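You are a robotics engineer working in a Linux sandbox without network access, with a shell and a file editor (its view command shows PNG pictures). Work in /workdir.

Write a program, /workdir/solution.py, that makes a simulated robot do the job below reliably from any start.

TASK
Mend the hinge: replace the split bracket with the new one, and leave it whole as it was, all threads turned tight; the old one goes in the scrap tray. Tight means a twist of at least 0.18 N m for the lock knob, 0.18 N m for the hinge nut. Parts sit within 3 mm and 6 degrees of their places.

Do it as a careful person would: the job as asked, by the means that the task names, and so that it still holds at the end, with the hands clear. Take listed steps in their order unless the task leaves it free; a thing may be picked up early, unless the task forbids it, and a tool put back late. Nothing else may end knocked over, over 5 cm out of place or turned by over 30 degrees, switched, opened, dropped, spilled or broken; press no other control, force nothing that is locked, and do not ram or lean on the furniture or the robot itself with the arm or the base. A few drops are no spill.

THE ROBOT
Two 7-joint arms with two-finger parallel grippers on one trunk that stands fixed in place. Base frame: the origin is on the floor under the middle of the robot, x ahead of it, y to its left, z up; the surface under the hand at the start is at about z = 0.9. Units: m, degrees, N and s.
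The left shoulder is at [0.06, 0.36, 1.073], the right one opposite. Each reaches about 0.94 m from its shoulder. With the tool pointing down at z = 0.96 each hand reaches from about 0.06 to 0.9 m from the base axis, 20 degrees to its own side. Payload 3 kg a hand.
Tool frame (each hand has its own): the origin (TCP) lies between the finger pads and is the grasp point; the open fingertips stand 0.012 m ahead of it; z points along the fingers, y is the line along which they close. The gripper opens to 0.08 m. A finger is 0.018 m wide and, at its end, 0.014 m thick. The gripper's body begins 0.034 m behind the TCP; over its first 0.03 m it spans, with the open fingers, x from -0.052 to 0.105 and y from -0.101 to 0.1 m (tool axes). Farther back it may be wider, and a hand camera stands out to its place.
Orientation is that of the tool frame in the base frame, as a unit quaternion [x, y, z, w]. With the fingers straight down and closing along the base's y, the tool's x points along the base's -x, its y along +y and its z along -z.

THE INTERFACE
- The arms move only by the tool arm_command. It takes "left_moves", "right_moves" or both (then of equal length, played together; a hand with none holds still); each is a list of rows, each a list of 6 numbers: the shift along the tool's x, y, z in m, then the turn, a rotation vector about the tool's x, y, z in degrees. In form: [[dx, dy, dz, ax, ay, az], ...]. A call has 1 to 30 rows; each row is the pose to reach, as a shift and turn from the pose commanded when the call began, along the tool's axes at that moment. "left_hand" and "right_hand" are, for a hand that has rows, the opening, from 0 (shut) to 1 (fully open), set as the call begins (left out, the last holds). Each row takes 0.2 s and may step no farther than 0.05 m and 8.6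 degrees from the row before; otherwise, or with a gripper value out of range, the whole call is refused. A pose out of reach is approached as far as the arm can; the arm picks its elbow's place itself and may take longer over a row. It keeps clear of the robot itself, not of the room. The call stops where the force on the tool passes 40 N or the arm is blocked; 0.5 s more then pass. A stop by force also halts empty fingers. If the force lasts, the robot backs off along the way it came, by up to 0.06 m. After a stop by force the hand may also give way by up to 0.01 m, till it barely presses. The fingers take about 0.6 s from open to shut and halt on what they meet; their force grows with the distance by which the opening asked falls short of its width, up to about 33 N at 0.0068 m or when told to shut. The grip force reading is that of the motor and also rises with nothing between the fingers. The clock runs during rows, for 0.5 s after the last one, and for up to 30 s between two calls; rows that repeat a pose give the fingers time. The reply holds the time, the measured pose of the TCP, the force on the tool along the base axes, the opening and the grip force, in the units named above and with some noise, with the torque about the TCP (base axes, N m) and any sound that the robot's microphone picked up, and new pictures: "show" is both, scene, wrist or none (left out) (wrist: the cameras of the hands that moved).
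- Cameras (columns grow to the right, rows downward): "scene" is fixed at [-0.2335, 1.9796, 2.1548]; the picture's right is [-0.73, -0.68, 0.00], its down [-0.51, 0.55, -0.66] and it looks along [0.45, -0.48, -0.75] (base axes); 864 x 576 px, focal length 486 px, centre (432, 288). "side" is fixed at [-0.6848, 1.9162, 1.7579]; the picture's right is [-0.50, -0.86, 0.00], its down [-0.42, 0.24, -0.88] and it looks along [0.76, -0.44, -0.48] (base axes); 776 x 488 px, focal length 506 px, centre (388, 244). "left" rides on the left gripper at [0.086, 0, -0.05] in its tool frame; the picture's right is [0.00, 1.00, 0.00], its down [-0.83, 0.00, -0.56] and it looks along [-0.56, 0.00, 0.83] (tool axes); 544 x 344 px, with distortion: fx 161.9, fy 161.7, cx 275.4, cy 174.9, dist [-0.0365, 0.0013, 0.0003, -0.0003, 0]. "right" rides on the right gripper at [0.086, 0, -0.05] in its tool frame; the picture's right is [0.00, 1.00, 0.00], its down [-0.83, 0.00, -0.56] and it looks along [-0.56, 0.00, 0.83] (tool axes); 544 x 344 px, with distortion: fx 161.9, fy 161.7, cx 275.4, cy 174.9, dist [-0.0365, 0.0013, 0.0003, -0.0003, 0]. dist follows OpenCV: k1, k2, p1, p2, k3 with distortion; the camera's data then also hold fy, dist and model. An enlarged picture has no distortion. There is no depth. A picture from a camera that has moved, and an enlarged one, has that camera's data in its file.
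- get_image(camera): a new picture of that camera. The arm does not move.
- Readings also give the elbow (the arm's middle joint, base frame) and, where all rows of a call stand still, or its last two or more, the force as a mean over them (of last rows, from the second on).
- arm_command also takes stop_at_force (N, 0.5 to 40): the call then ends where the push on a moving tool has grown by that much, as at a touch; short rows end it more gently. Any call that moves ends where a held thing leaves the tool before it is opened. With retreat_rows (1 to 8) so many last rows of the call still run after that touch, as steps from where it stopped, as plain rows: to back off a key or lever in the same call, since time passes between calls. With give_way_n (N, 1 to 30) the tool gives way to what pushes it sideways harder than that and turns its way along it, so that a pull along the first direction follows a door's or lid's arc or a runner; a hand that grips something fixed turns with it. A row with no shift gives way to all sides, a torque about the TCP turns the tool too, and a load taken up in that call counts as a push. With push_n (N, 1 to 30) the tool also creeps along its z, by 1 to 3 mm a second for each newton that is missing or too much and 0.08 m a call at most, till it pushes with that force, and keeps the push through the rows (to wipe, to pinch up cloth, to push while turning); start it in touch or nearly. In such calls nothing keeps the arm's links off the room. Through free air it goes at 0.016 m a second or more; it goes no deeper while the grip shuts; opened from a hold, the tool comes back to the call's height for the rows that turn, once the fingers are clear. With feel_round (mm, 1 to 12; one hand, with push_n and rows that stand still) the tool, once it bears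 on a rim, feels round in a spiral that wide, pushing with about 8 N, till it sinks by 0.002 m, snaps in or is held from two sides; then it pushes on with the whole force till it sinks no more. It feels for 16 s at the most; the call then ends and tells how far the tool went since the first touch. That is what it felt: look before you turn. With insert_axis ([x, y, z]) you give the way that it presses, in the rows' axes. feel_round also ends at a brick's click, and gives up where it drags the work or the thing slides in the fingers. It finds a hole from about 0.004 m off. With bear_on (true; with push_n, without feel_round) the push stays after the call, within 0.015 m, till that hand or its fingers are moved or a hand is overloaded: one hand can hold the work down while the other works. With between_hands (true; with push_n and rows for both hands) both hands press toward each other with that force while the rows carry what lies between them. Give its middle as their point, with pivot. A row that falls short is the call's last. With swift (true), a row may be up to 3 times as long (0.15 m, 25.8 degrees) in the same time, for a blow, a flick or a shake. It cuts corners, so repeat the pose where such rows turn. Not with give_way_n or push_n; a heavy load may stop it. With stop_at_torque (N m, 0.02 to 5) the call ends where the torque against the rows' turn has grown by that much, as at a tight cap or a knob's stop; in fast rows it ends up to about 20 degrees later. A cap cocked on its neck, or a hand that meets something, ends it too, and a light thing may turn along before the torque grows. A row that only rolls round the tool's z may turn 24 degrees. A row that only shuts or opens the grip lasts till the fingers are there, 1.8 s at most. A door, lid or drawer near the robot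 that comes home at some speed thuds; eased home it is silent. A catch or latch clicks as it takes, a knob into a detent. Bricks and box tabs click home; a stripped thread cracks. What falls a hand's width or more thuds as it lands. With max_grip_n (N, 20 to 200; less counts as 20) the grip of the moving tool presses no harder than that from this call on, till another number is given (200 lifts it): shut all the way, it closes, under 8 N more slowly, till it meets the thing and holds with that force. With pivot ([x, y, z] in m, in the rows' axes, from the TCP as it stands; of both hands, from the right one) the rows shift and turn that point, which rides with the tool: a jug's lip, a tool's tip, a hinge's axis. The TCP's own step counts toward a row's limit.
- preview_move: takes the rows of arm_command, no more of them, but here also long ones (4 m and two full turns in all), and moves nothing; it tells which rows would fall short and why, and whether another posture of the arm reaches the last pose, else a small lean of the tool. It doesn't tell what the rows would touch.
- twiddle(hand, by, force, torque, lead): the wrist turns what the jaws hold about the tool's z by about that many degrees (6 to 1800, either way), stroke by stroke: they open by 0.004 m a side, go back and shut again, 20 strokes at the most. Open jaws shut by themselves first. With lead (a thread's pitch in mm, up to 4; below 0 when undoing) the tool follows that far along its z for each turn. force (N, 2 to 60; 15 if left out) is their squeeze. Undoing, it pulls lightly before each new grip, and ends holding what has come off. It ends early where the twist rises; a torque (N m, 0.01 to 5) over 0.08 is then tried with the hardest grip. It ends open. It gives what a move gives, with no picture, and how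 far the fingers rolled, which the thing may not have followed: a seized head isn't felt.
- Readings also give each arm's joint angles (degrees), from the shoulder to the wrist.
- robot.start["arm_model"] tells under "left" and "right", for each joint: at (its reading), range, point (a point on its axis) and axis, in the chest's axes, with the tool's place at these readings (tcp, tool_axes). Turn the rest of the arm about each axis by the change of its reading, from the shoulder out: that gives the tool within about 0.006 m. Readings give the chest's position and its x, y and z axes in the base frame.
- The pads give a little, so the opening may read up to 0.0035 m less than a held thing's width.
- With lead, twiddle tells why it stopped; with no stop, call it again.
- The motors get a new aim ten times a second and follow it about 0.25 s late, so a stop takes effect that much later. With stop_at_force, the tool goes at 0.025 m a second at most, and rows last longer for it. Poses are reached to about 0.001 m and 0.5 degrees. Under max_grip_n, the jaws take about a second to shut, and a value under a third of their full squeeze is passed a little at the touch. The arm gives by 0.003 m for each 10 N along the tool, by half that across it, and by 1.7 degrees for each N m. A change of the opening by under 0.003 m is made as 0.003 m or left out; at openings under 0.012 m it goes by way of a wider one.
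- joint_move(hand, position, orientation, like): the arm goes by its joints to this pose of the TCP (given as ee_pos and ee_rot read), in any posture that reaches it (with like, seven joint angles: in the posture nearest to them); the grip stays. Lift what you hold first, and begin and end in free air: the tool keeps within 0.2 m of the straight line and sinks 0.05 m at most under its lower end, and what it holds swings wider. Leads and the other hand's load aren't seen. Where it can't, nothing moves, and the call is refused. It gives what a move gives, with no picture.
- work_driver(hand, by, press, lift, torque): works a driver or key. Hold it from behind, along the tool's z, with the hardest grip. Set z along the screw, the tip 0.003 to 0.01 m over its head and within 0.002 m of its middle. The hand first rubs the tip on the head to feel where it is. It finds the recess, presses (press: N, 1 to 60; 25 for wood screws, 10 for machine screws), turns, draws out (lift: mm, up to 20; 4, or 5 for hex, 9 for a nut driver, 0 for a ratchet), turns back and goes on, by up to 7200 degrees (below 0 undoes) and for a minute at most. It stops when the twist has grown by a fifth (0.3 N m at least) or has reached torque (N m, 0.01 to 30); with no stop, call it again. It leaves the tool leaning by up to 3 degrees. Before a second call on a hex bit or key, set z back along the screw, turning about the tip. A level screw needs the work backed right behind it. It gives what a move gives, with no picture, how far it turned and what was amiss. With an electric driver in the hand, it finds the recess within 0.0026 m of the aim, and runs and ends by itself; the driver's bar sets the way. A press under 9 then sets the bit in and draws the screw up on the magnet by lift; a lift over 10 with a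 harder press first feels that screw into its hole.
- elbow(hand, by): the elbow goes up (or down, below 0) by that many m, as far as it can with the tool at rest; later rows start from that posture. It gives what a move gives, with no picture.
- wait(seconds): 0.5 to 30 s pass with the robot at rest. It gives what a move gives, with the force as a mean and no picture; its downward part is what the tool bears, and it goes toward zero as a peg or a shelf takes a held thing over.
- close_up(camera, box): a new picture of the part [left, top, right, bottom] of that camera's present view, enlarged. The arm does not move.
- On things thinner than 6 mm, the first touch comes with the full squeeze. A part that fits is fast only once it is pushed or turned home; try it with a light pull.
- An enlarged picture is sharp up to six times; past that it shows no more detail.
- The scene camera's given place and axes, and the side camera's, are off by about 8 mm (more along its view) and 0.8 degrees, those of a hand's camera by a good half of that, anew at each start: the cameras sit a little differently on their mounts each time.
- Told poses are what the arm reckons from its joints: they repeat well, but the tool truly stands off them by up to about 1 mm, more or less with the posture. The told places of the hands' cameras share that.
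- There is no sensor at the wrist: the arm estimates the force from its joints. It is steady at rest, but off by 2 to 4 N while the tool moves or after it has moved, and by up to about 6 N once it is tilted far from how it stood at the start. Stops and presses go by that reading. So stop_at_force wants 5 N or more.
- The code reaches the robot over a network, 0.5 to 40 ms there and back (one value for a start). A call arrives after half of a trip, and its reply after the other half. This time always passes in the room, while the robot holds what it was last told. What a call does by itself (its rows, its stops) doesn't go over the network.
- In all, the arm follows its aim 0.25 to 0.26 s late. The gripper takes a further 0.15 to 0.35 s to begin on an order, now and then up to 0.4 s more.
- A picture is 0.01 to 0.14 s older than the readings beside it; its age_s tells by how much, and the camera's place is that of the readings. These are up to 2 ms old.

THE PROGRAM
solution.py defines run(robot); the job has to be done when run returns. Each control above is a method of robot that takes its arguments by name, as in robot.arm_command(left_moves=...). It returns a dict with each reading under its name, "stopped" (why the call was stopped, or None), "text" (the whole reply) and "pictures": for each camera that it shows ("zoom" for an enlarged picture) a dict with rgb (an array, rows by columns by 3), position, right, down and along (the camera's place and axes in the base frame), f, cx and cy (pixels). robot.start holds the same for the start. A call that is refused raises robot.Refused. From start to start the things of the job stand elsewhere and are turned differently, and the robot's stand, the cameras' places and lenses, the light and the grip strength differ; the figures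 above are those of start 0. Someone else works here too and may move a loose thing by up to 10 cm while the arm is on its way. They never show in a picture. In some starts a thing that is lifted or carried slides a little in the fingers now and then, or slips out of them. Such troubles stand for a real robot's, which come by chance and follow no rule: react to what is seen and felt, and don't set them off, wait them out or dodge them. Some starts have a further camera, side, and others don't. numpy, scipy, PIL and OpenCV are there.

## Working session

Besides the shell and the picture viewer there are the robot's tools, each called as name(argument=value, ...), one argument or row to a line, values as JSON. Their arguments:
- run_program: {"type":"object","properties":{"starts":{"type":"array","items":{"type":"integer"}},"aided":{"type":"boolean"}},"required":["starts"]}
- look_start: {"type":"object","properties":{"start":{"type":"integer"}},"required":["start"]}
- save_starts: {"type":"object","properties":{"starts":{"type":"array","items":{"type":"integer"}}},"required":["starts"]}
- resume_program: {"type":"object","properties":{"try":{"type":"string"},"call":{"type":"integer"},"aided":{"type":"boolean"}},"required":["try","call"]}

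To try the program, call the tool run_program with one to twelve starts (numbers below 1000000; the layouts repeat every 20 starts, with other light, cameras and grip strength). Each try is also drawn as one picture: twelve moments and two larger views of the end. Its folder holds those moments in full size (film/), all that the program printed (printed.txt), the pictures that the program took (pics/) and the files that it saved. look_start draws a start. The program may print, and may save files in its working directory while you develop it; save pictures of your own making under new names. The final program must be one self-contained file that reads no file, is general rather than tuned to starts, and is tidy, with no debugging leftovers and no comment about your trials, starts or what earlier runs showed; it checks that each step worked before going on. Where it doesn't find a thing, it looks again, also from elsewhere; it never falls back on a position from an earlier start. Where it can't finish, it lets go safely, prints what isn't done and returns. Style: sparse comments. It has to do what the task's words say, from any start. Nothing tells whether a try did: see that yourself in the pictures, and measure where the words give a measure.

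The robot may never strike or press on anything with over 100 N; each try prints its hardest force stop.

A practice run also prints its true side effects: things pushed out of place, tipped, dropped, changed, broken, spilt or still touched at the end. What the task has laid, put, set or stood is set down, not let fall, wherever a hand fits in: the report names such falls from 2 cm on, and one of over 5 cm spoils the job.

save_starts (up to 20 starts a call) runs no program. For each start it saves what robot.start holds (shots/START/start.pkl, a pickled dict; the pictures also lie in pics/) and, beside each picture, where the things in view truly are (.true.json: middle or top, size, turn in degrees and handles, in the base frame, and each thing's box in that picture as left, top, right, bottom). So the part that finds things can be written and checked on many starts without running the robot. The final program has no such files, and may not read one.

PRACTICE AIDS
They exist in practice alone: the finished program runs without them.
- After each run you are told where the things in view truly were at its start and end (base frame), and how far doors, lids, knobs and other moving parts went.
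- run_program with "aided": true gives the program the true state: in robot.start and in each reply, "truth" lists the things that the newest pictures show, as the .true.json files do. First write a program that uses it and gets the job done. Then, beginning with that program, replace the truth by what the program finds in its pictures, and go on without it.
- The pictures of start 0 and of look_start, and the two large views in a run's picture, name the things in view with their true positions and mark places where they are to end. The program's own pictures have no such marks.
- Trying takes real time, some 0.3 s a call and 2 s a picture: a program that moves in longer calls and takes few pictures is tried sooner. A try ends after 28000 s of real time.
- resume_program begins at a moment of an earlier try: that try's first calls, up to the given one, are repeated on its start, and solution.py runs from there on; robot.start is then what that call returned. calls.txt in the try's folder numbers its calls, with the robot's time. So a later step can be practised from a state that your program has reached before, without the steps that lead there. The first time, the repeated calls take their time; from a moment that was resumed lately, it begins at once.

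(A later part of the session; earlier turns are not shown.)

```bash
cd /workdir && ls && wc -l src/*.py main.py dev.py mock.py exp_drop.py && cat mk.sh && cat src/a_vision.py
```

```text
aided1.py
all.txt
bird0.py
body.py
cal.py
cal2.py
cases.pkl
dd.py
dev.py
devsol.py
dr.py
ds.py
e1.py
e2.py
e3.py
e4.py
e5.py
e6.py
ed.py
ev.py
ev2.py
ev3.py
exp_drop.py
fails.py
fv.py
ih.pkl
ih.py
lg.py
lib0.py
main.py
mk.sh
mock.py
mont.py
mounts.pkl
mounts2.pkl
mounts_r.pkl
ov.py
pics
runs
shots
solution.py
src
src_bak1
start0
t.py
t1.txt
t2.txt
tune.py
v
vis.py
w1.py
w2.py
   441 src/a_vision.py
   240 src/b_arm.py
   616 src/c_job.py
  1297 main.py
    77 dev.py
   133 mock.py
    46 exp_drop.py
  2850 total
cat src/a_vision.py src/b_arm.py src/c_job.py > main.py
cat main.py dev.py > devsol.py
"""Mends the hinge: strips it to its studs, scraps the split bracket and builds it up again on the new one.

A pose is [x, y, z, yaw, pitch, roll] in m and degrees, of a part's underside or of a tool that points down.
The hinge's frame stands on the bench under the knob's stud, with x toward the two nuts.
"""
from contextlib import suppress
from dataclasses import dataclass
from functools import reduce
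from itertools import chain, islice, permutations, product

import cv2
import numpy as np
from numpy.lib.stride_tricks import sliding_window_view
from scipy.optimize import least_squares
from scipy.spatial.transform import Rotation

BENCH = 0.9
TRAVEL = BENCH + 0.16
STUDS = 0, 0.058, 0.116
STUD_TOP = 0.086
NUT_SEAT = 0.078
THREAD = 0.006
STROKE = 252
TIGHT = 0.18
MATCH = 0.5
TILTS = 0, -20, 30, 45
PITCHES = -25, 54
ROLLING = 0.11
REST_JOINTS = [-28, -40, 0, 136, 0, 84, -15]
DOWN = np.diag([-1.0, 1.0, -1.0])
CAMERA_PLACE = np.array([0.086, 0, -0.05])
CAMERA_AXES = np.array([[0, 1, 0], [-0.8269, 0, -0.5623], [-0.5623, 0, 0.8269]]).T


class Mishap(Exception):
    """A step went wrong and can be tried again."""


class Unfinished(Exception):
    """The job can't go on."""


# Poses

def at(x=0.0, y=0.0, z=0.0, yaw=0.0, pitch=0.0, roll=0.0):
    return np.array([x, y, z, yaw, pitch, roll], float)


def axes(pose):
    return Rotation.from_euler('ZYX', pose[3:], degrees=True).as_matrix()


def posed(position, matrix):
    return np.r_[position, Rotation.from_matrix(matrix).as_euler('ZYX', degrees=True)]


def placed(pose, points):
    return pose[:3] + points @ axes(pose).T


def then(*poses):
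    return reduce(lambda a, b: posed(placed(a, b[:3]), axes(a) @ axes(b)), poses)


def inverse(pose):
    return posed(-pose[:3] @ axes(pose), axes(pose).T)


def level(pose, z=None):
    return at(pose[0], pose[1], pose[2] if z is None else z, pose[3])


def raised(pose, z):
    return pose + at(z=z - pose[2])


def tilt(pose):
    return np.degrees(np.arccos(np.clip(axes(pose)[2, 2], -1, 1)))


def apart(a, b):
    return np.linalg.norm(a[:2] - b[:2])


def bearing(a, b):
    return np.degrees(np.arctan2(b[1] - a[1], b[0] - a[0]))


def wrap(angle):
    return (angle + 180) % 360 - 180


# Shapes, drawn in mm

def circle(r, x=0.0, first=0, last=360):
    t = np.radians(np.linspace(first, last, 73))
    return np.c_[x + r * np.cos(t), r * np.sin(t)]


def hull(*lines):
    points = cv2.convexHull(np.vstack(lines).astype('f4'))[:, 0]
    return np.vstack([points, points[:1]])


def slab(x0, x1, half, r):
    return hull(*[circle(r) + [x, y] for x in (x0 + r, x1 - r) for y in (r - half, half - r)])


def star(r, depth):
    t = np.linspace(0, 2 * np.pi, 121)
    return (r - depth * np.cos(5 * t))[:, None] * np.c_[np.cos(t), np.sin(t)]


def edge(line, z, bevel=0.0, weight=1.0, side=1, horizon=-1.0):
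    """Rows of point, tangent, weight, side, bevel and horizon along the top (side 1) or foot of an anticlockwise wall.

    The horizon is the sine of the least angle over its face from which the edge shows.
    """
    line = np.array(line, float)
    run = np.r_[0, np.cumsum(np.linalg.norm(np.diff(line, axis=0), axis=1))]
    count = int(run[-1])
    steps = (np.arange(count) + 0.5) * run[-1] / count
    before, points, after = (np.c_[np.interp(steps + d, run, line[:, 0]), np.interp(steps + d, run, line[:, 1])]
                             for d in (-0.4, 0, 0.4))
    tangents = (after - before) / np.linalg.norm(after - before, axis=1, keepdims=True)
    return np.c_[points / 1000, np.full(count, z / 1000), tangents,
                 np.tile([0, weight, side, bevel / 1000, horizon], (count, 1))]


def walls(line, foot, top, bevel):
    return [edge(line, top, bevel), edge(line, foot, bevel, side=-1)]


def holes(z, bevel, *places):
    return [edge(circle(r, x)[::-1], z, bevel, 3, 1 if z else -1, 0.1) for x, r in places]


def collar(r, bore):
    return [edge(circle(r), 0, side=-1, horizon=-0.35), *holes(0, 0, (0, bore))]


@dataclass(eq=False)
class Shape:
    edges: list
    repeat: float  # the turn after which it looks the same, 0 if round
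    grips: dict = None  # places along x to grip it, best first, and its width there
    rise: float = 0.0  # of the TCP over its underside
    push: float = 15.0
    lead: float = 0.0
    tint: callable = None

    def __post_init__(self):
        self.edges = np.vstack(self.edges)
        low, high = self.edges[:, :3].min(0), self.edges[:, :3].max(0)
        self.length, self.width = (high - low)[:2]
        self.height = high[2]
        self.round = self.repeat < 180
        self.middle = at((low[0] + high[0]) / 2 * (not self.round))

    def contours(self, pose, eye):
        """Where on their bevels the edges show to this eye, and how much each counts."""
        points, (weight, side, bevel, horizon) = self.edges[:, :3], self.edges[:, 6:].T
        sight = (eye - pose[:3]) @ axes(pose) - points
        sight /= np.linalg.norm(sight, axis=1, keepdims=True)
        outward = self.edges[:, [4, 3, 5]] * [1, -1, 0]
        face, wall = side * sight[:, 2], (sight * outward).sum(1)
        crease = (face > 0.1) & (wall > 0.1)
        inset = np.where(crease, 0.5, (face + wall > 0) == (wall > 0.1))
        points = points - outward * (bevel * inset)[:, None] - np.outer(side * bevel * (1 - inset), [0, 0, 1])
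        seen = (np.maximum(face, wall) > 0.1) & (face > horizon)
        return points, weight * seen * np.where(crease & (bevel > 0), 0.25, 1)

    def lowest(self, pose):
        return placed(pose, self.edges[:, :3])[:, 2].min() - self.edges[:, 2].min()

    def corners(self, pose, margin=0.0):
        x, y = self.length / 2 + margin, self.width / 2 + margin
        return placed(then(pose, self.middle), np.array(list(product((-x, x), (-y, y), (0, self.height)))))


BRACKET_LINE = np.vstack([circle(23.8, 0, 46, 314), [[18, -18.7], [177.2, -14], [177.2, 14], [18, 18.7]]])
BRACKET_GRIPS = {0.07: 0.0347, 0.09: 0.0335, 0.05: 0.036, 0.11: 0.0323}
HEAD_LINE = np.vstack([[[-41, -11.2]], circle(22.5, 0, -108, 108), [[-41, 11.2]]])

NUT = Shape([*walls(circle(12.8), 6, 16, 0), *holes(16, 0, (0, 3.3)), *collar(7, 3.3)], 0, {0: 0.0247}, 0.018, push=7, lead=0.001,
            tint=lambda r, g, b: (g > 1.35 * b) & (g > 0.55 * r) & (r > g))
KNOB = Shape([*walls(star(19.8, 2.3), 9.6, 23, 2), *collar(10, 4.2)], 72, {0: 0.0408}, 0.023, push=7, lead=0.00125,
             tint=lambda r, g, b: (g > 1.5 * b) & (g > 0.68 * r))
CHEEK = Shape([*walls(hull(circle(23), circle(15, 116)), 0, 8, 0.4), *holes(8, 0.4, (0, 4.2), (58, 3.2), (116, 3.2))],
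              360, {0.048: 0.039, 0.075: 0.0355, 0.03: 0.0415}, 0.013,
              tint=lambda r, g, b: (r > 1.45 * g) & (g < 1.35 * b + 5))
SPACER = Shape([*walls(slab(-43, 43, 13, 5), 0, 22, 1), *holes(22, 1, (-29, 3.5), (29, 3.5))],
               180, {0: 0.0248, 0.018: 0.0248, -0.018: 0.0248}, 0.018, tint=lambda r, g, b: b > 1.35 * r)
HANDLE = Shape([*walls(HEAD_LINE, 3, 17, 0.6), *holes(17, 0.6, (0, 4.5)), edge(slab(-170, -40, 11, 3), 20, 3),
                edge([[-40, 11], [-170, 11], [-170, -11], [-40, -11]], 0, 3, side=-1)],
               360, {-0.068: 0.0218, -0.09: 0.0218, -0.053: 0.0218}, 0.014, push=8)
RING = Shape([*walls(circle(21.8), 0, 8, 0.5), *holes(8, 0.5, (0, 4.5))], 0, {0: 0.0427}, 0.013, push=8)
SPLIT_BRACKET = Shape([*walls(BRACKET_LINE, 0, 28, 0.7), *holes(28, 0.7, (0, 4.5), (58, 3.5), (116, 3.5))],
                      360, BRACKET_GRIPS, 0.0335)
BRACKET = Shape([*walls(BRACKET_LINE, 0, 28, 0.7), *holes(28, 0.7, (0, 4.5), (58, 3.7), (116, 3.7)),
                 *[edge([[x, -14], [x, 14]], 28, weight=2) for x in (136.8, 160)]], 360, BRACKET_GRIPS, 0.0335)
TRAY = Shape([edge(slab(-123.5, 123.5, 48.5, 8), 30)], 180)


# Seeing

def sample(image, pixels):
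    pixels = pixels.astype('f4')
    return cv2.remap(image, pixels[..., 0], pixels[..., 1], cv2.INTER_LINEAR)


def edge_field(image, sigma):
    """Edge strength from 0 to 1, as a vector at twice the gradient's angle."""
    smooth = cv2.GaussianBlur(image, (0, 0), sigma)
    gx, gy = cv2.Sobel(smooth, -1, 1, 0) / 8, cv2.Sobel(smooth, -1, 0, 1) / 8
    xx, yy, xy = (gx * gx).sum(2), (gy * gy).sum(2), (gx * gy).sum(2)
    grain = (1 + 0.012 * smooth.mean(2)) * 1.3 / sigma
    return np.dstack([xx - yy, 2 * xy]) / (cv2.GaussianBlur(xx + yy, (0, 0), 2 * sigma) + grain ** 2)[..., None]


class View:
    """A hand camera's picture, with the tool's pose and the error of the camera's mount."""

    def __init__(self, picture, tool, mount):
        self.picture, self.tool = picture, tool
        self.rgb = picture['rgb'].astype('f4')
        self.field = edge_field(self.rgb, 1.2)
        self.remount(mount)

    def remount(self, mount):
        hand = axes(self.tool) @ DOWN
        self.eye = self.tool[:3] + hand @ (CAMERA_PLACE + CAMERA_AXES @ mount[:3])
        self.axes = hand @ CAMERA_AXES @ Rotation.from_rotvec(mount[3:]).as_matrix()

    def project(self, points):
        lens, ray = self.picture, (points - self.eye) @ self.axes
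        depth = np.maximum(ray[..., 2], 1e-3)
        x, y = ray[..., 0] / depth, ray[..., 1] / depth
        if 'dist' in lens:
            k1, k2, p1, p2, _ = lens['dist']
            r = np.minimum(x * x + y * y, 9)
            gain = 1 + k1 * r + k2 * r * r
            x, y = x * gain + 2 * p1 * x * y + p2 * (r + 2 * x * x), y * gain + p1 * (r + 2 * y * y) + 2 * p2 * x * y
        return np.stack([lens['f'] * x + lens['cx'], lens.get('fy', lens['f']) * y + lens['cy']], -1)

    def shows(self, pixels):
        return (pixels > 1).all(-1) & (pixels < np.subtract(self.rgb.shape[1::-1], 2)).all(-1)

    def plane_field(self, points, res, tint):
        """The edge field on a plane's grid of points, weakened away from the tint."""
        pixels = self.project(points)
        scale = res * self.picture['f'] / np.linalg.norm(points.mean((0, 1)) - self.eye)
        image = sample(cv2.GaussianBlur(self.rgb, (0, 0), 0.4 * scale) if scale > 1.3 else self.rgb, pixels)
        weight = cv2.erode(self.shows(pixels).astype('f4'), np.ones((5, 5)))
        if tint:
            tinted = tint(*np.moveaxis(cv2.blur(image, (3, 3)), 2, 0))
            weight *= 0.4 + 0.6 * cv2.dilate(tinted.astype('f4'), np.ones((7, 7)))
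        return cv2.GaussianBlur(edge_field(image, 1.0) * weight[..., None], (0, 0), 0.8)

    def probe(self, shape, pose, offsets):
        """The picture's edge strength at these pixel offsets across each of the shape's contour points."""
        points, weight = shape.contours(pose, self.eye)
        pixels = self.project(placed(pose, points))
        along = self.project(placed(pose, points + 1e-4 * shape.edges[:, 3:6])) - pixels
        normal = np.c_[along[:, 1], -along[:, 0]] / np.maximum(np.linalg.norm(along, axis=1, keepdims=True), 1e-9)
        field = sample(self.field, pixels[:, None] + offsets[:, None] * normal[:, None])
        nx, ny = normal[:, :1], normal[:, 1:]
        strength = field[..., 0] * (nx * nx - ny * ny) + field[..., 1] * 2 * nx * ny
        return points, pixels, normal, np.maximum(strength, 0), weight * self.shows(pixels)

    def match(self, shape, pose):
        """How well the lengthwise and the crosswise edges show."""
        *_, strength, weight = self.probe(shape, pose, np.arange(-1, 1.1, 0.5))
        share = shape.edges[:, 3:5] ** 2
        hits = np.minimum(strength.max(1), 1) * weight
        return hits @ share / np.maximum(weight @ share, 0.3 * shape.edges[:, 6] @ share)

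    def tinted(self, shape, pose):
        """How much of the top face has the shape's colour."""
        if not shape.tint:
            return 1.0
        rim = shape.edges[(shape.edges[:, 6:8] == 1).all(1)]
        pixels = self.project(placed(pose, rim[:, :3] - 0.003 * np.cross(rim[:, 3:6], [0, 0, 1])))
        colours = sample(cv2.blur(self.rgb, (3, 3)), pixels[None])[0]
        return shape.tint(*colours.T).sum() / max(self.shows(pixels).sum(), 1)


def search(views, shape, poses, reach, turn, res, keep=1):
    """Scored matches of the top face in the plane of each pose, within reach and turn of it; best first."""
    top = shape.edges[shape.edges[:, 7] > 0]
    middle = shape.middle + at(z=np.median(top[:, 2]))
    step = np.degrees(5 * res / shape.length)
    count = round(min(turn, shape.repeat / 2) / step)
    turns = np.arange(-count, count + 1) * step
    cells = [np.rint(placed(at(yaw=a), top[:, :3] - middle[:3])[:, :2] / res).astype(int) for a in turns]
    half, span = np.abs(cells).max((0, 1)) + 2, int(reach / res)
    templates = np.zeros((len(turns), 2 * half[1] + 1, 2 * half[0] + 1, 2), 'f4')
    for template, a, cell in zip(templates, turns, cells):
        tx, ty, _ = placed(at(yaw=a), top[:, 3:6]).T
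        np.add.at(template, tuple((cell + half).T[::-1]),
                  np.c_[ty * ty - tx * tx, -2 * tx * ty] * top[:, 6:7] / top[:, 6].sum())
    x, y = np.meshgrid(*[np.arange(-n - span, n + span + 1) * res for n in half])
    found = []
    for pose in poses:
        plane = then(pose, middle)
        points = placed(plane, np.dstack([x, y, 0 * x]))
        field = np.mean([view.plane_field(points, res, shape.tint) for view in views], 0)
        best, best_turn = np.full((2, 2 * span + 1, 2 * span + 1), -9, 'f4')
        for a, template in zip(turns, templates):
            scores = cv2.matchTemplate(field, template, cv2.TM_CCORR)
            best_turn[scores > best] = a
            best = np.maximum(best, scores)
        for _ in range(keep):
            i, j = divmod(int(best.argmax()), len(best))
            found.append((best[i, j], then(plane, at((j - span) * res, (i - span) * res, 0, best_turn[i, j]), -middle)))
            cv2.circle(best, (j, i), max(4, span // 8), -9, -1)
    return sorted(found, key=lambda item: -item[0])


def refine(views, shape, pose, slack):
    """Draws the shape onto the pictures' edges; slack is how far it may be off, in mm and degrees of its own axes."""
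    slack = np.array(slack) * [1, 1, 1, shape.repeat > 0, 1, 1]
    steps = np.diag([0.001, 0.001, 0.001, 1, 1, 1])[slack > 0]
    prior = np.diag(1.0 / slack[slack > 0] ** 2)
    start, shift = then(pose, shape.middle), np.zeros(len(steps))
    for width in (3, 2.5, 2, 1.5, 1.2, 1, 1, 1):
        offsets = np.arange(-2.5 * width, 2.5 * width + 0.01, 0.5)
        nearby = [then(start, shift @ steps + 0.1 * step, -shape.middle) for step in steps]
        stiffness, pull = prior.copy(), -prior @ shift
        for view in views:
            points, pixels, normal, strength, weight = view.probe(shape, pose, offsets)
            votes = strength ** 2 * np.exp(-0.5 * (offsets / width) ** 2)
            mass = votes.sum(1)
            weight = 0.2 * weight * mass / (mass + 2)
            slopes = np.array([((view.project(placed(p, points)) - pixels) * normal).sum(1) * 10 for p in nearby])
            stiffness += slopes * weight @ slopes.T
            pull += slopes @ (weight * 1.4 * (votes @ offsets) / (mass + 1e-6))
        shift += np.linalg.solve(stiffness, pull)
        pose = then(start, shift @ steps, -shape.middle)
    return np.mean([view.match(shape, pose) for view in views], 0).min(), pose


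def fit_flat(view, shape, pose, reach, turn=4):
    """The shape's score and pose, where its height and lean are known."""
    found = search([view], shape, [pose], reach, turn, 0.0005, keep=2)
    return max((refine([view], shape, p, (3, 3, 0, 3, 0, 0)) for _, p in found), key=lambda item: item[0])


def fit_free(views, shape, poses, reach, turn, res, roll=0):
    """Scored poses near the given ones, best first; a lean is believed only where it clearly fits better."""
    fits = []
    for _, pose in search(views, shape, poses, reach, turn, res)[:4]:
        upright = refine(views, shape, pose, (3, 3, 3, 3, 0, 0))
        leaning = refine(views, shape, pose, (3, 3, 3, 3, 5, roll))
        fits.append(leaning if leaning[0] > upright[0] + 0.04 else upright)
    return sorted(fits, key=lambda item: -item[0])


def attitudes(shape):
    """The ways in which the shape may lie after a fall, each with the heights over the bench to try it at."""
    if shape.round:
        leans = [then(at(pitch=pitch), at(yaw=spin)) for pitch in np.linspace(0, 180, 14)
                 for spin in range(0, shape.repeat or 1, 18) if shape.lead or pitch < 100]
    else:
        leans = [at(pitch=pitch, roll=roll) for pitch in range(-36, 37, 6) for roll in (0, -20, 20, -45, 45, -90, 90)
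                 if abs(roll) < 40 or abs(pitch) < 7]
    return ([(lean, np.arange(0, 0.021, 0.005)) for lean in leans]
            + [(lean, np.arange(0.024, 0.09, 0.004)) for lean in leans if tilt(lean) < 15])


def search_space(views, shape, centre, reach, known):
    """For each attitude, the likeliest pose within reach of a centre on the bench and outside the known boxes."""
    res = np.array([0.0015 + shape.length / 160] * 2 + [0.003])
    span, half = int(reach / res[0]), int((reach + shape.length / 2 + 0.025) / res[0])
    grid = np.mgrid[-half:half + 1, -half:half + 1, :50].T * res + centre[:3]
    space = np.mean([[view.plane_field(layer, res[0], shape.tint) for layer in grid] for view in views], 0)
    for box in known:
        local = placed(inverse(at(*box[:4])), grid)
        space[(np.abs(local[..., :2]) < box[4:] + 0.002).all(-1) & (local[..., 2] < 0.003)] = 0
    windows = sliding_window_view(np.moveaxis(space, 3, 1).copy(), (2 * span + 1,) * 2, (2, 3))
    for lean, heights in attitudes(shape):
        pose = then(lean, -shape.middle)
        pose[2] -= shape.lowest(pose)
        points, weight = shape.contours(pose, np.array([0, 0, 1.0]))
        weight = np.cumsum(weight * (1 + 2 * shape.edges[:, 4] ** 2 * (not shape.round)))
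        some = np.searchsorted(weight, (np.arange(64) + 0.5) / 64 * weight[-1])
        found = []
        for turn in range(0, 360, 15) if shape.round else np.arange(0, shape.repeat, 0.75 / shape.length):
            turned = then(at(yaw=turn), pose)
            tx, ty, _ = axes(turned) @ shape.edges[some, 3:6].T
            template = np.c_[ty * ty - tx * tx, -2 * tx * ty].astype('f4')
            cells = placed(turned, points[some]) / res + [half - span, half - span, 0]
            for z in heights:
                j, i, k = np.rint(cells + [0, 0, z / res[2]]).astype(int).T
                scores = np.tensordot(template, windows[k.clip(0, 49), :, i, j], 2)
                i, j = divmod(scores.argmax(), len(scores))
                found.append((scores[i, j], turned + at(*centre[:3] + res * [j - span, i - span, z / res[2]])))
        yield max(found, key=lambda item: item[0])[1]


def fit_any(views, shape, guesses):
    """Scored poses from guesses at any attitude; lying level counts for a little."""
    fits, slack = [], (3, 3, 3, 4, 8, 8)
    for _, pose in sorted((refine(views, shape, pose, slack) for pose in guesses), key=lambda item: -item[0])[:12]:
        score, pose = refine(views, shape, pose, slack)
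        fits.append((score - 0.03 * (tilt(pose) < 165), pose))
        if tilt(pose) < 20:
            fits.append(refine(views, shape, then(level(then(pose, shape.middle)), -shape.middle), (3, 3, 3, 3, 0, 0)))
    return fits


def sweep(view, shape, z, reach, keep=6):
    """Scored guesses at a shape that lies level at height z anywhere under the hand."""
    pose = at(*view.tool[:2], z) - shape.middle
    return search([view], shape, [pose], reach, 180, 0.001 if shape.length < 0.1 else 0.0016, keep)


def sight_nuts(view, hinge, reach):
    """The view with the pixels of the two nuts' tops, in a list; empty where they don't show."""
    fits = [fit_free([view], NUT, [then(hinge, at(x, 0, NUT_SEAT + z)) for z in np.linspace(-reach, reach, 7) * 0.6],
                     reach, 0, 0.0006)[0] for x in STUDS[1:]]
    tops = np.array([then(pose, at(z=NUT.height))[:3] for _, pose in fits])
    return [(view, view.project(tops))] * int(min(score for score, _ in fits) > MATCH + 0.1)


def solve_mount(sightings, hinge):
    """The camera mount's error, the hinge's pose and the misfit, from views and the pixels of the two nuts' tops."""
    height = NUT_SEAT + NUT.height

    def misses(x):
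        points = placed(at(*x[6:]), np.array([[0, 0, 0], [STUDS[2] - STUDS[1], 0, 0]]))
        rows = []
        for view, seen in sightings:
            view.remount(x[:6])
            depth = (points - view.eye) @ view.axes[:, 2:]
            rows.append((view.project(points) - seen) * depth / view.picture['f'] / 0.0003)
        return np.r_[np.ravel(rows), x[:3] / 0.005, x[3:6] / 0.008, (x[8] - BENCH - height) / 0.001]

    guess = np.r_[np.zeros(6), then(hinge, at(STUDS[1], 0, height))[:4]]
    x = least_squares(misses, guess, loss='soft_l1', x_scale=[0.001] * 9 + [0.05]).x
    return x[:6], then(at(*x[6:]), at(-STUDS[1], 0, -height)), np.abs(misses(x)[:-7]).max() * 0.0003
```

```bash
cd /workdir && cat src/b_arm.py
```

```text
# Keeping clear: a box is [x, y, z, yaw, half length, half width], with z its top or, if it hangs, its underside

STAND = [at(0.03, 0, 0.01, 0, 0.175, 0.036), at(0.079, 0, 0.02, 0, 0.106, 0.027), at(-0.121, 0, 0.065, 0, 0.009, 0.022),
         at(0.1945, 0, 0.046, 0, 0.0085, 0.03), at(0.228, 0, 0.044, 0, 0.025, 0.014),
         *[at(x, 0, STUD_TOP, 0, 0.004, 0.004) for x in STUDS]]
TRAY_WALLS = [box for side in (-1, 1) for box in (at(0, 0.047 * side, 0.03, 0, 0.124, 0.002),
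                                                  at(0.122 * side, 0, 0.03, 0, 0.002, 0.049))]


def hand_boxes(opening):
    """The fingers, then the camera's bracket, the palm and the wrist in slices that can lean."""
    fingers = [at(0, side * (opening / 2 + half), z, 0, 0.01, half)
               for side in (-1, 1) for z, half in ((-0.012, 0.007), (0.01, 0.016))]
    body = (((-0.1, 0.034), (-0.04, 0.034), 7, 0.03), ((-0.03, 0.034), (0.03, 0.034), 7, 0.101),
            ((0.03, 0.047), (0.03, 0.1), 5, 0.101), ((0.047, 0.042), (0.05, 0.2), 13, 0.05))
    return fingers + [at(x, 0, z, 0, 0.005, half) for *span, half in body for x, z in np.linspace(*span)]


def least_rise(pitch):
    """How low the TCP may come over a surface with the tool leaning so."""
    return 0.0025 - min(box[2] for box in boxes_at(at(pitch=pitch), hand_boxes(0)))


def part_box(shape, pose, side):
    corners = shape.corners(pose)
    middle = at(*corners.mean(0)[:2], side(corners[:, 2]), pose[3])
    return middle + at(0, 0, 0, 0, *np.abs((corners - middle[:3]) @ axes(middle)).max(0)[:2])


def tool_on(pose, grip):
    """The tool for a grip on a part. It follows a clear lean along the part and reaches its lower side."""
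    tool = then(pose, level(grip))
    pitch, roll = tool[4:] * (np.abs(tool[4:]) > 10)
    return level(tool) + at(z=-0.01 * abs(np.sin(np.radians(roll))), pitch=grip[4] + pitch)


def boxes_at(pose, boxes):
    boxes = np.array(boxes)
    centres = placed(pose, boxes[:, :3]) - np.outer(boxes[:, 4], [0, 0, abs(np.sin(np.radians(pose[4])))])
    return list(np.c_[centres, boxes[:, 3] + pose[3], boxes[:, 4:]])


def room(hanging, standing):
    """The least gap between hanging boxes and the standing ones that reach up to them."""
    a, b = np.array(hanging).T[:, :, None], np.array(standing).T[:, None]
    cos, sin = np.abs(np.cos(np.radians(a[3] - b[3]))), np.abs(np.sin(np.radians(a[3] - b[3])))
    gaps = []
    for one, other in ((a, b), (b, a)):
        offset = (b[0] - a[0] + 1j * (b[1] - a[1])) * np.exp(-1j * np.radians(one[3]))
        gaps += [np.abs(offset.real) - one[4] - other[4] * cos - other[5] * sin,
                 np.abs(offset.imag) - one[5] - other[4] * sin - other[5] * cos]
    return np.where(a[2] < b[2], np.max(gaps, 0), 1).min()


# Moving

@dataclass(eq=False)
class Part:
    name: str
    shape: Shape
    seat: np.ndarray = None  # on the hinge
    spot: np.ndarray = None  # where to lay it aside, in the hinge's frame with y toward the robot
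    pose: np.ndarray = None
    lost: bool = False
    opening: float = 0.05


class Arm:
    def __init__(self, robot, name, side):
        self.robot, self.name, self.side = robot, name, side
        self.shoulder = np.array([0.06, 0.36 * side])
        self.mount, self.hinge = np.zeros(6), None
        self.load = self.hold = None
        self.shut = self.wound = False
        self.read(robot.start)
        self.aim = self.pose.copy()
        self.first_view = View(robot.start['pictures'][name], self.pose, self.mount)

    def read(self, reply):
        hand = Rotation.from_quat(reply[self.name + '_ee_rot']).as_matrix()
        self.pose = self.unwound(posed(reply[self.name + '_ee_pos'], hand @ DOWN))
        self.width = reply[self.name + '_grip_width']
        self.moment = reply[self.name + '_moment'][2]
        self.swivel = np.abs(reply[self.name + '_joint angles'][2:5:2]).max()

    def easy_yaw(self, pose):
        """The yaw there with the wrist in the middle of its range."""
        return bearing(self.shoulder, pose) - 45 * self.side

    def unwound(self, pose):
        return pose + at(yaw=wrap(pose[3] - self.easy_yaw(pose)) + self.easy_yaw(pose) - pose[3])

    def spare_reach(self, pose):
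        wrist = then(pose, at(z=0.21))
        return 0.088 + np.sqrt(0.715 ** 2 - (wrist[2] - 1.073) ** 2) - apart(wrist, self.shoulder)

    def in_reach(self, pose):
        inward = (self.shoulder - pose[:2]) / apart(pose, self.shoulder)
        return pose + at(*inward * max(0.02 - self.spare_reach(pose), 0))

    def send(self, rows, end, opening=None, **options):
        """Plays rows that lead to the pose end; False where a touch or twist that was asked for stopped them."""
        if opening is not None:
            options[self.name + '_hand'], self.shut = min(opening / 0.08, 1.0), opening == 0
        try:
            reply = self.robot.arm_command(**{self.name + '_moves': np.array(rows, float).tolist()}, **options)
        except self.robot.Refused as refusal:
            raise Mishap(f'refused: {refusal}')
        self.read(reply)
        stopped, short = reply['stopped'] or '', 'out of reach' in reply['text']
        self.wound |= short
        if "row's line" in stopped and 'push_n' not in options:
            way = end - self.aim
            self.aim = self.aim + way * np.clip((self.pose - self.aim)[:3] @ way[:3] / (way[:3] @ way[:3] + 1e-12), 0, 1)
        else:
            self.aim = self.pose.copy() if stopped or short or 'push_n' in options else end.copy()
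        if self.load and ('left the tool' in stopped or self.width < min(self.load.shape.grips.values()) - 0.012):
            self.load.pose, self.load.lost = self.load_pose(), True
            self.load = None
            raise Mishap('slipped out of the fingers')
        touched = 'stop_at_force' in options and 'limit' in stopped
        if short or (stopped and 'asked' not in stopped and not touched):
            raise Mishap(stopped or 'out of reach')
        return not stopped

    def row(self, pose):
        hand = axes(self.aim) @ DOWN
        turn = Rotation.from_matrix(hand.T @ axes(pose) @ DOWN).as_rotvec(degrees=True)
        return np.r_[(pose - self.aim)[:3] @ hand, turn]

    def follow(self, path, **options):
        while path:
            count = sum(abs(pose[3] - self.aim[3]) < 165 for pose in path[:30])
            if not self.send([self.row(pose) for pose in path[:count]], path[count - 1], **options):
                return False
            path = path[count:]
        return True

    def go(self, pose, settle=0, step=0.045, **options):
        way = self.unwound(pose) - self.aim
        swift = not self.load and abs(way[3]) > 30
        steps = np.linalg.norm(way[:3]) / (0.02 if self.load else step), np.linalg.norm(way[3:]) / (18 if swift else 8)
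        count = max(int(np.ceil(max(steps))), 1)
        path = [self.aim + way * min(i / count, 1) for i in range(1, count + settle + 1)]
        return self.follow(path, **options, **({'swift': True} if swift else {}))

    def go_exactly(self, pose, **options):
        self.go(pose, settle=2, **options)
        for _ in range(2):
            miss = self.unwound(pose) - self.pose
            if np.linalg.norm(miss[:3]) < 0.0004 and np.linalg.norm(miss[3:]) < 0.25:
                break
            self.aim = self.pose.copy()
            self.go(pose, settle=1)

    def go_to_height(self, z, **options):
        return self.go(raised(self.aim, z), **options)

    def travel(self, pose):
        if self.aim[2] < TRAVEL - 0.002:
            self.go_to_height(TRAVEL)
        self.go(self.in_reach(pose), settle=2)

    def needs_unwinding(self):
        return self.wound or self.swivel > 75

    def rest(self):
        """Goes aside, by its joints where the arm's posture has wound up."""
        pose = at(0.36, 0.52 * self.side, BENCH + 0.3, 13 * self.side)
        if self.needs_unwinding():
            with suppress(Mishap):
                self.travel(raised(self.aim, pose[2]))
                self.travel(at(*pose[:3], self.aim[3]))
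            try:
                self.read(self.robot.joint_move(hand=self.name, position=pose[:3].tolist(), like=REST_JOINTS,
                                                orientation=Rotation.from_matrix(axes(pose) @ DOWN).as_quat().tolist()))
            except self.robot.Refused as refusal:
                raise Mishap(f'refused: {refusal}')
            self.aim, self.wound = self.pose.copy(), False
        if apart(self.aim, pose) > 0.02:
            self.travel(pose)

    def grip(self, opening):
        self.send([np.zeros(6)], self.aim, opening)

    def stroke(self, position, by, opening, **options):
        """Sets the fingers, then turns the wrist anticlockwise from above while it creeps to the position."""
        end = at(*position, self.aim[3] + by)
        last = np.r_[self.row(end)[:3], 0, 0, -by]
        count = max(int(np.ceil(abs(by) / 24)), 1)
        return self.send([last * i / count for i in range(count + 1)], np.r_[end[:4], self.aim[4:]], opening, **options)

    def pulls_free(self):
        start = self.pose[2]
        self.go_to_height(start + 0.0025)
        return self.pose[2] - start > 0.0013

    def twist(self, opening):
        """Turns on against a seated thread, lets go and gives the twist that it bore."""
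        moments = []
        for _ in range(5):
            self.send([[0, 0, 0, 0, 0, 6]], self.aim - at(yaw=6))
            moments.append(self.moment)
        for _ in range(3):
            self.grip(opening)
            moments.append(self.moment)
        return np.mean(moments[:5]) - np.mean(moments[5:])

    def see(self, points=None):
        """A picture of the whole view, or enlarged round the points."""
        if points is None:
            reply = self.robot.get_image(camera=self.name)
            return View(reply['pictures'][self.name], self.pose, self.mount)
        whole = View(self.first_view.picture, self.pose, self.mount)
        pixels, size = whole.project(points), np.array(whole.rgb.shape[1::-1])
        low = np.clip(pixels.min(0) - 8, 0, size - 44)
        high = np.clip(pixels.max(0) + 8, low + 44, size)
        reply = self.robot.close_up(camera=self.name, box=[int(n) for n in (*low, *high)])
        return View(reply['pictures']['zoom'], self.pose, self.mount)

    def load_pose(self):
        return then(self.pose, self.hold)

    def tool_for(self, goal):
        return self.unwound(then(goal, inverse(self.hold)))

    def check_hold(self):
        """Measures how the load sits in the fingers; False where it can't be made out."""
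        shape, pose = self.load.shape, self.load_pose()
        view = self.see(shape.corners(pose, 0.01))
        for leans in ((0,), (-14, -7, 7, 14)):
            poses = [then(self.pose, at(pitch=lean), self.hold, at(z=z))
                     for lean in leans for z in np.arange(-0.006, 0.005, 0.002)]
            score, found = fit_free([view], shape, poses, 0.01, 36 if shape is KNOB else 3, 0.0005)[0]
            if score > MATCH + 0.05:
                self.hold = then(inverse(self.pose), found)
                return True
        return False
```

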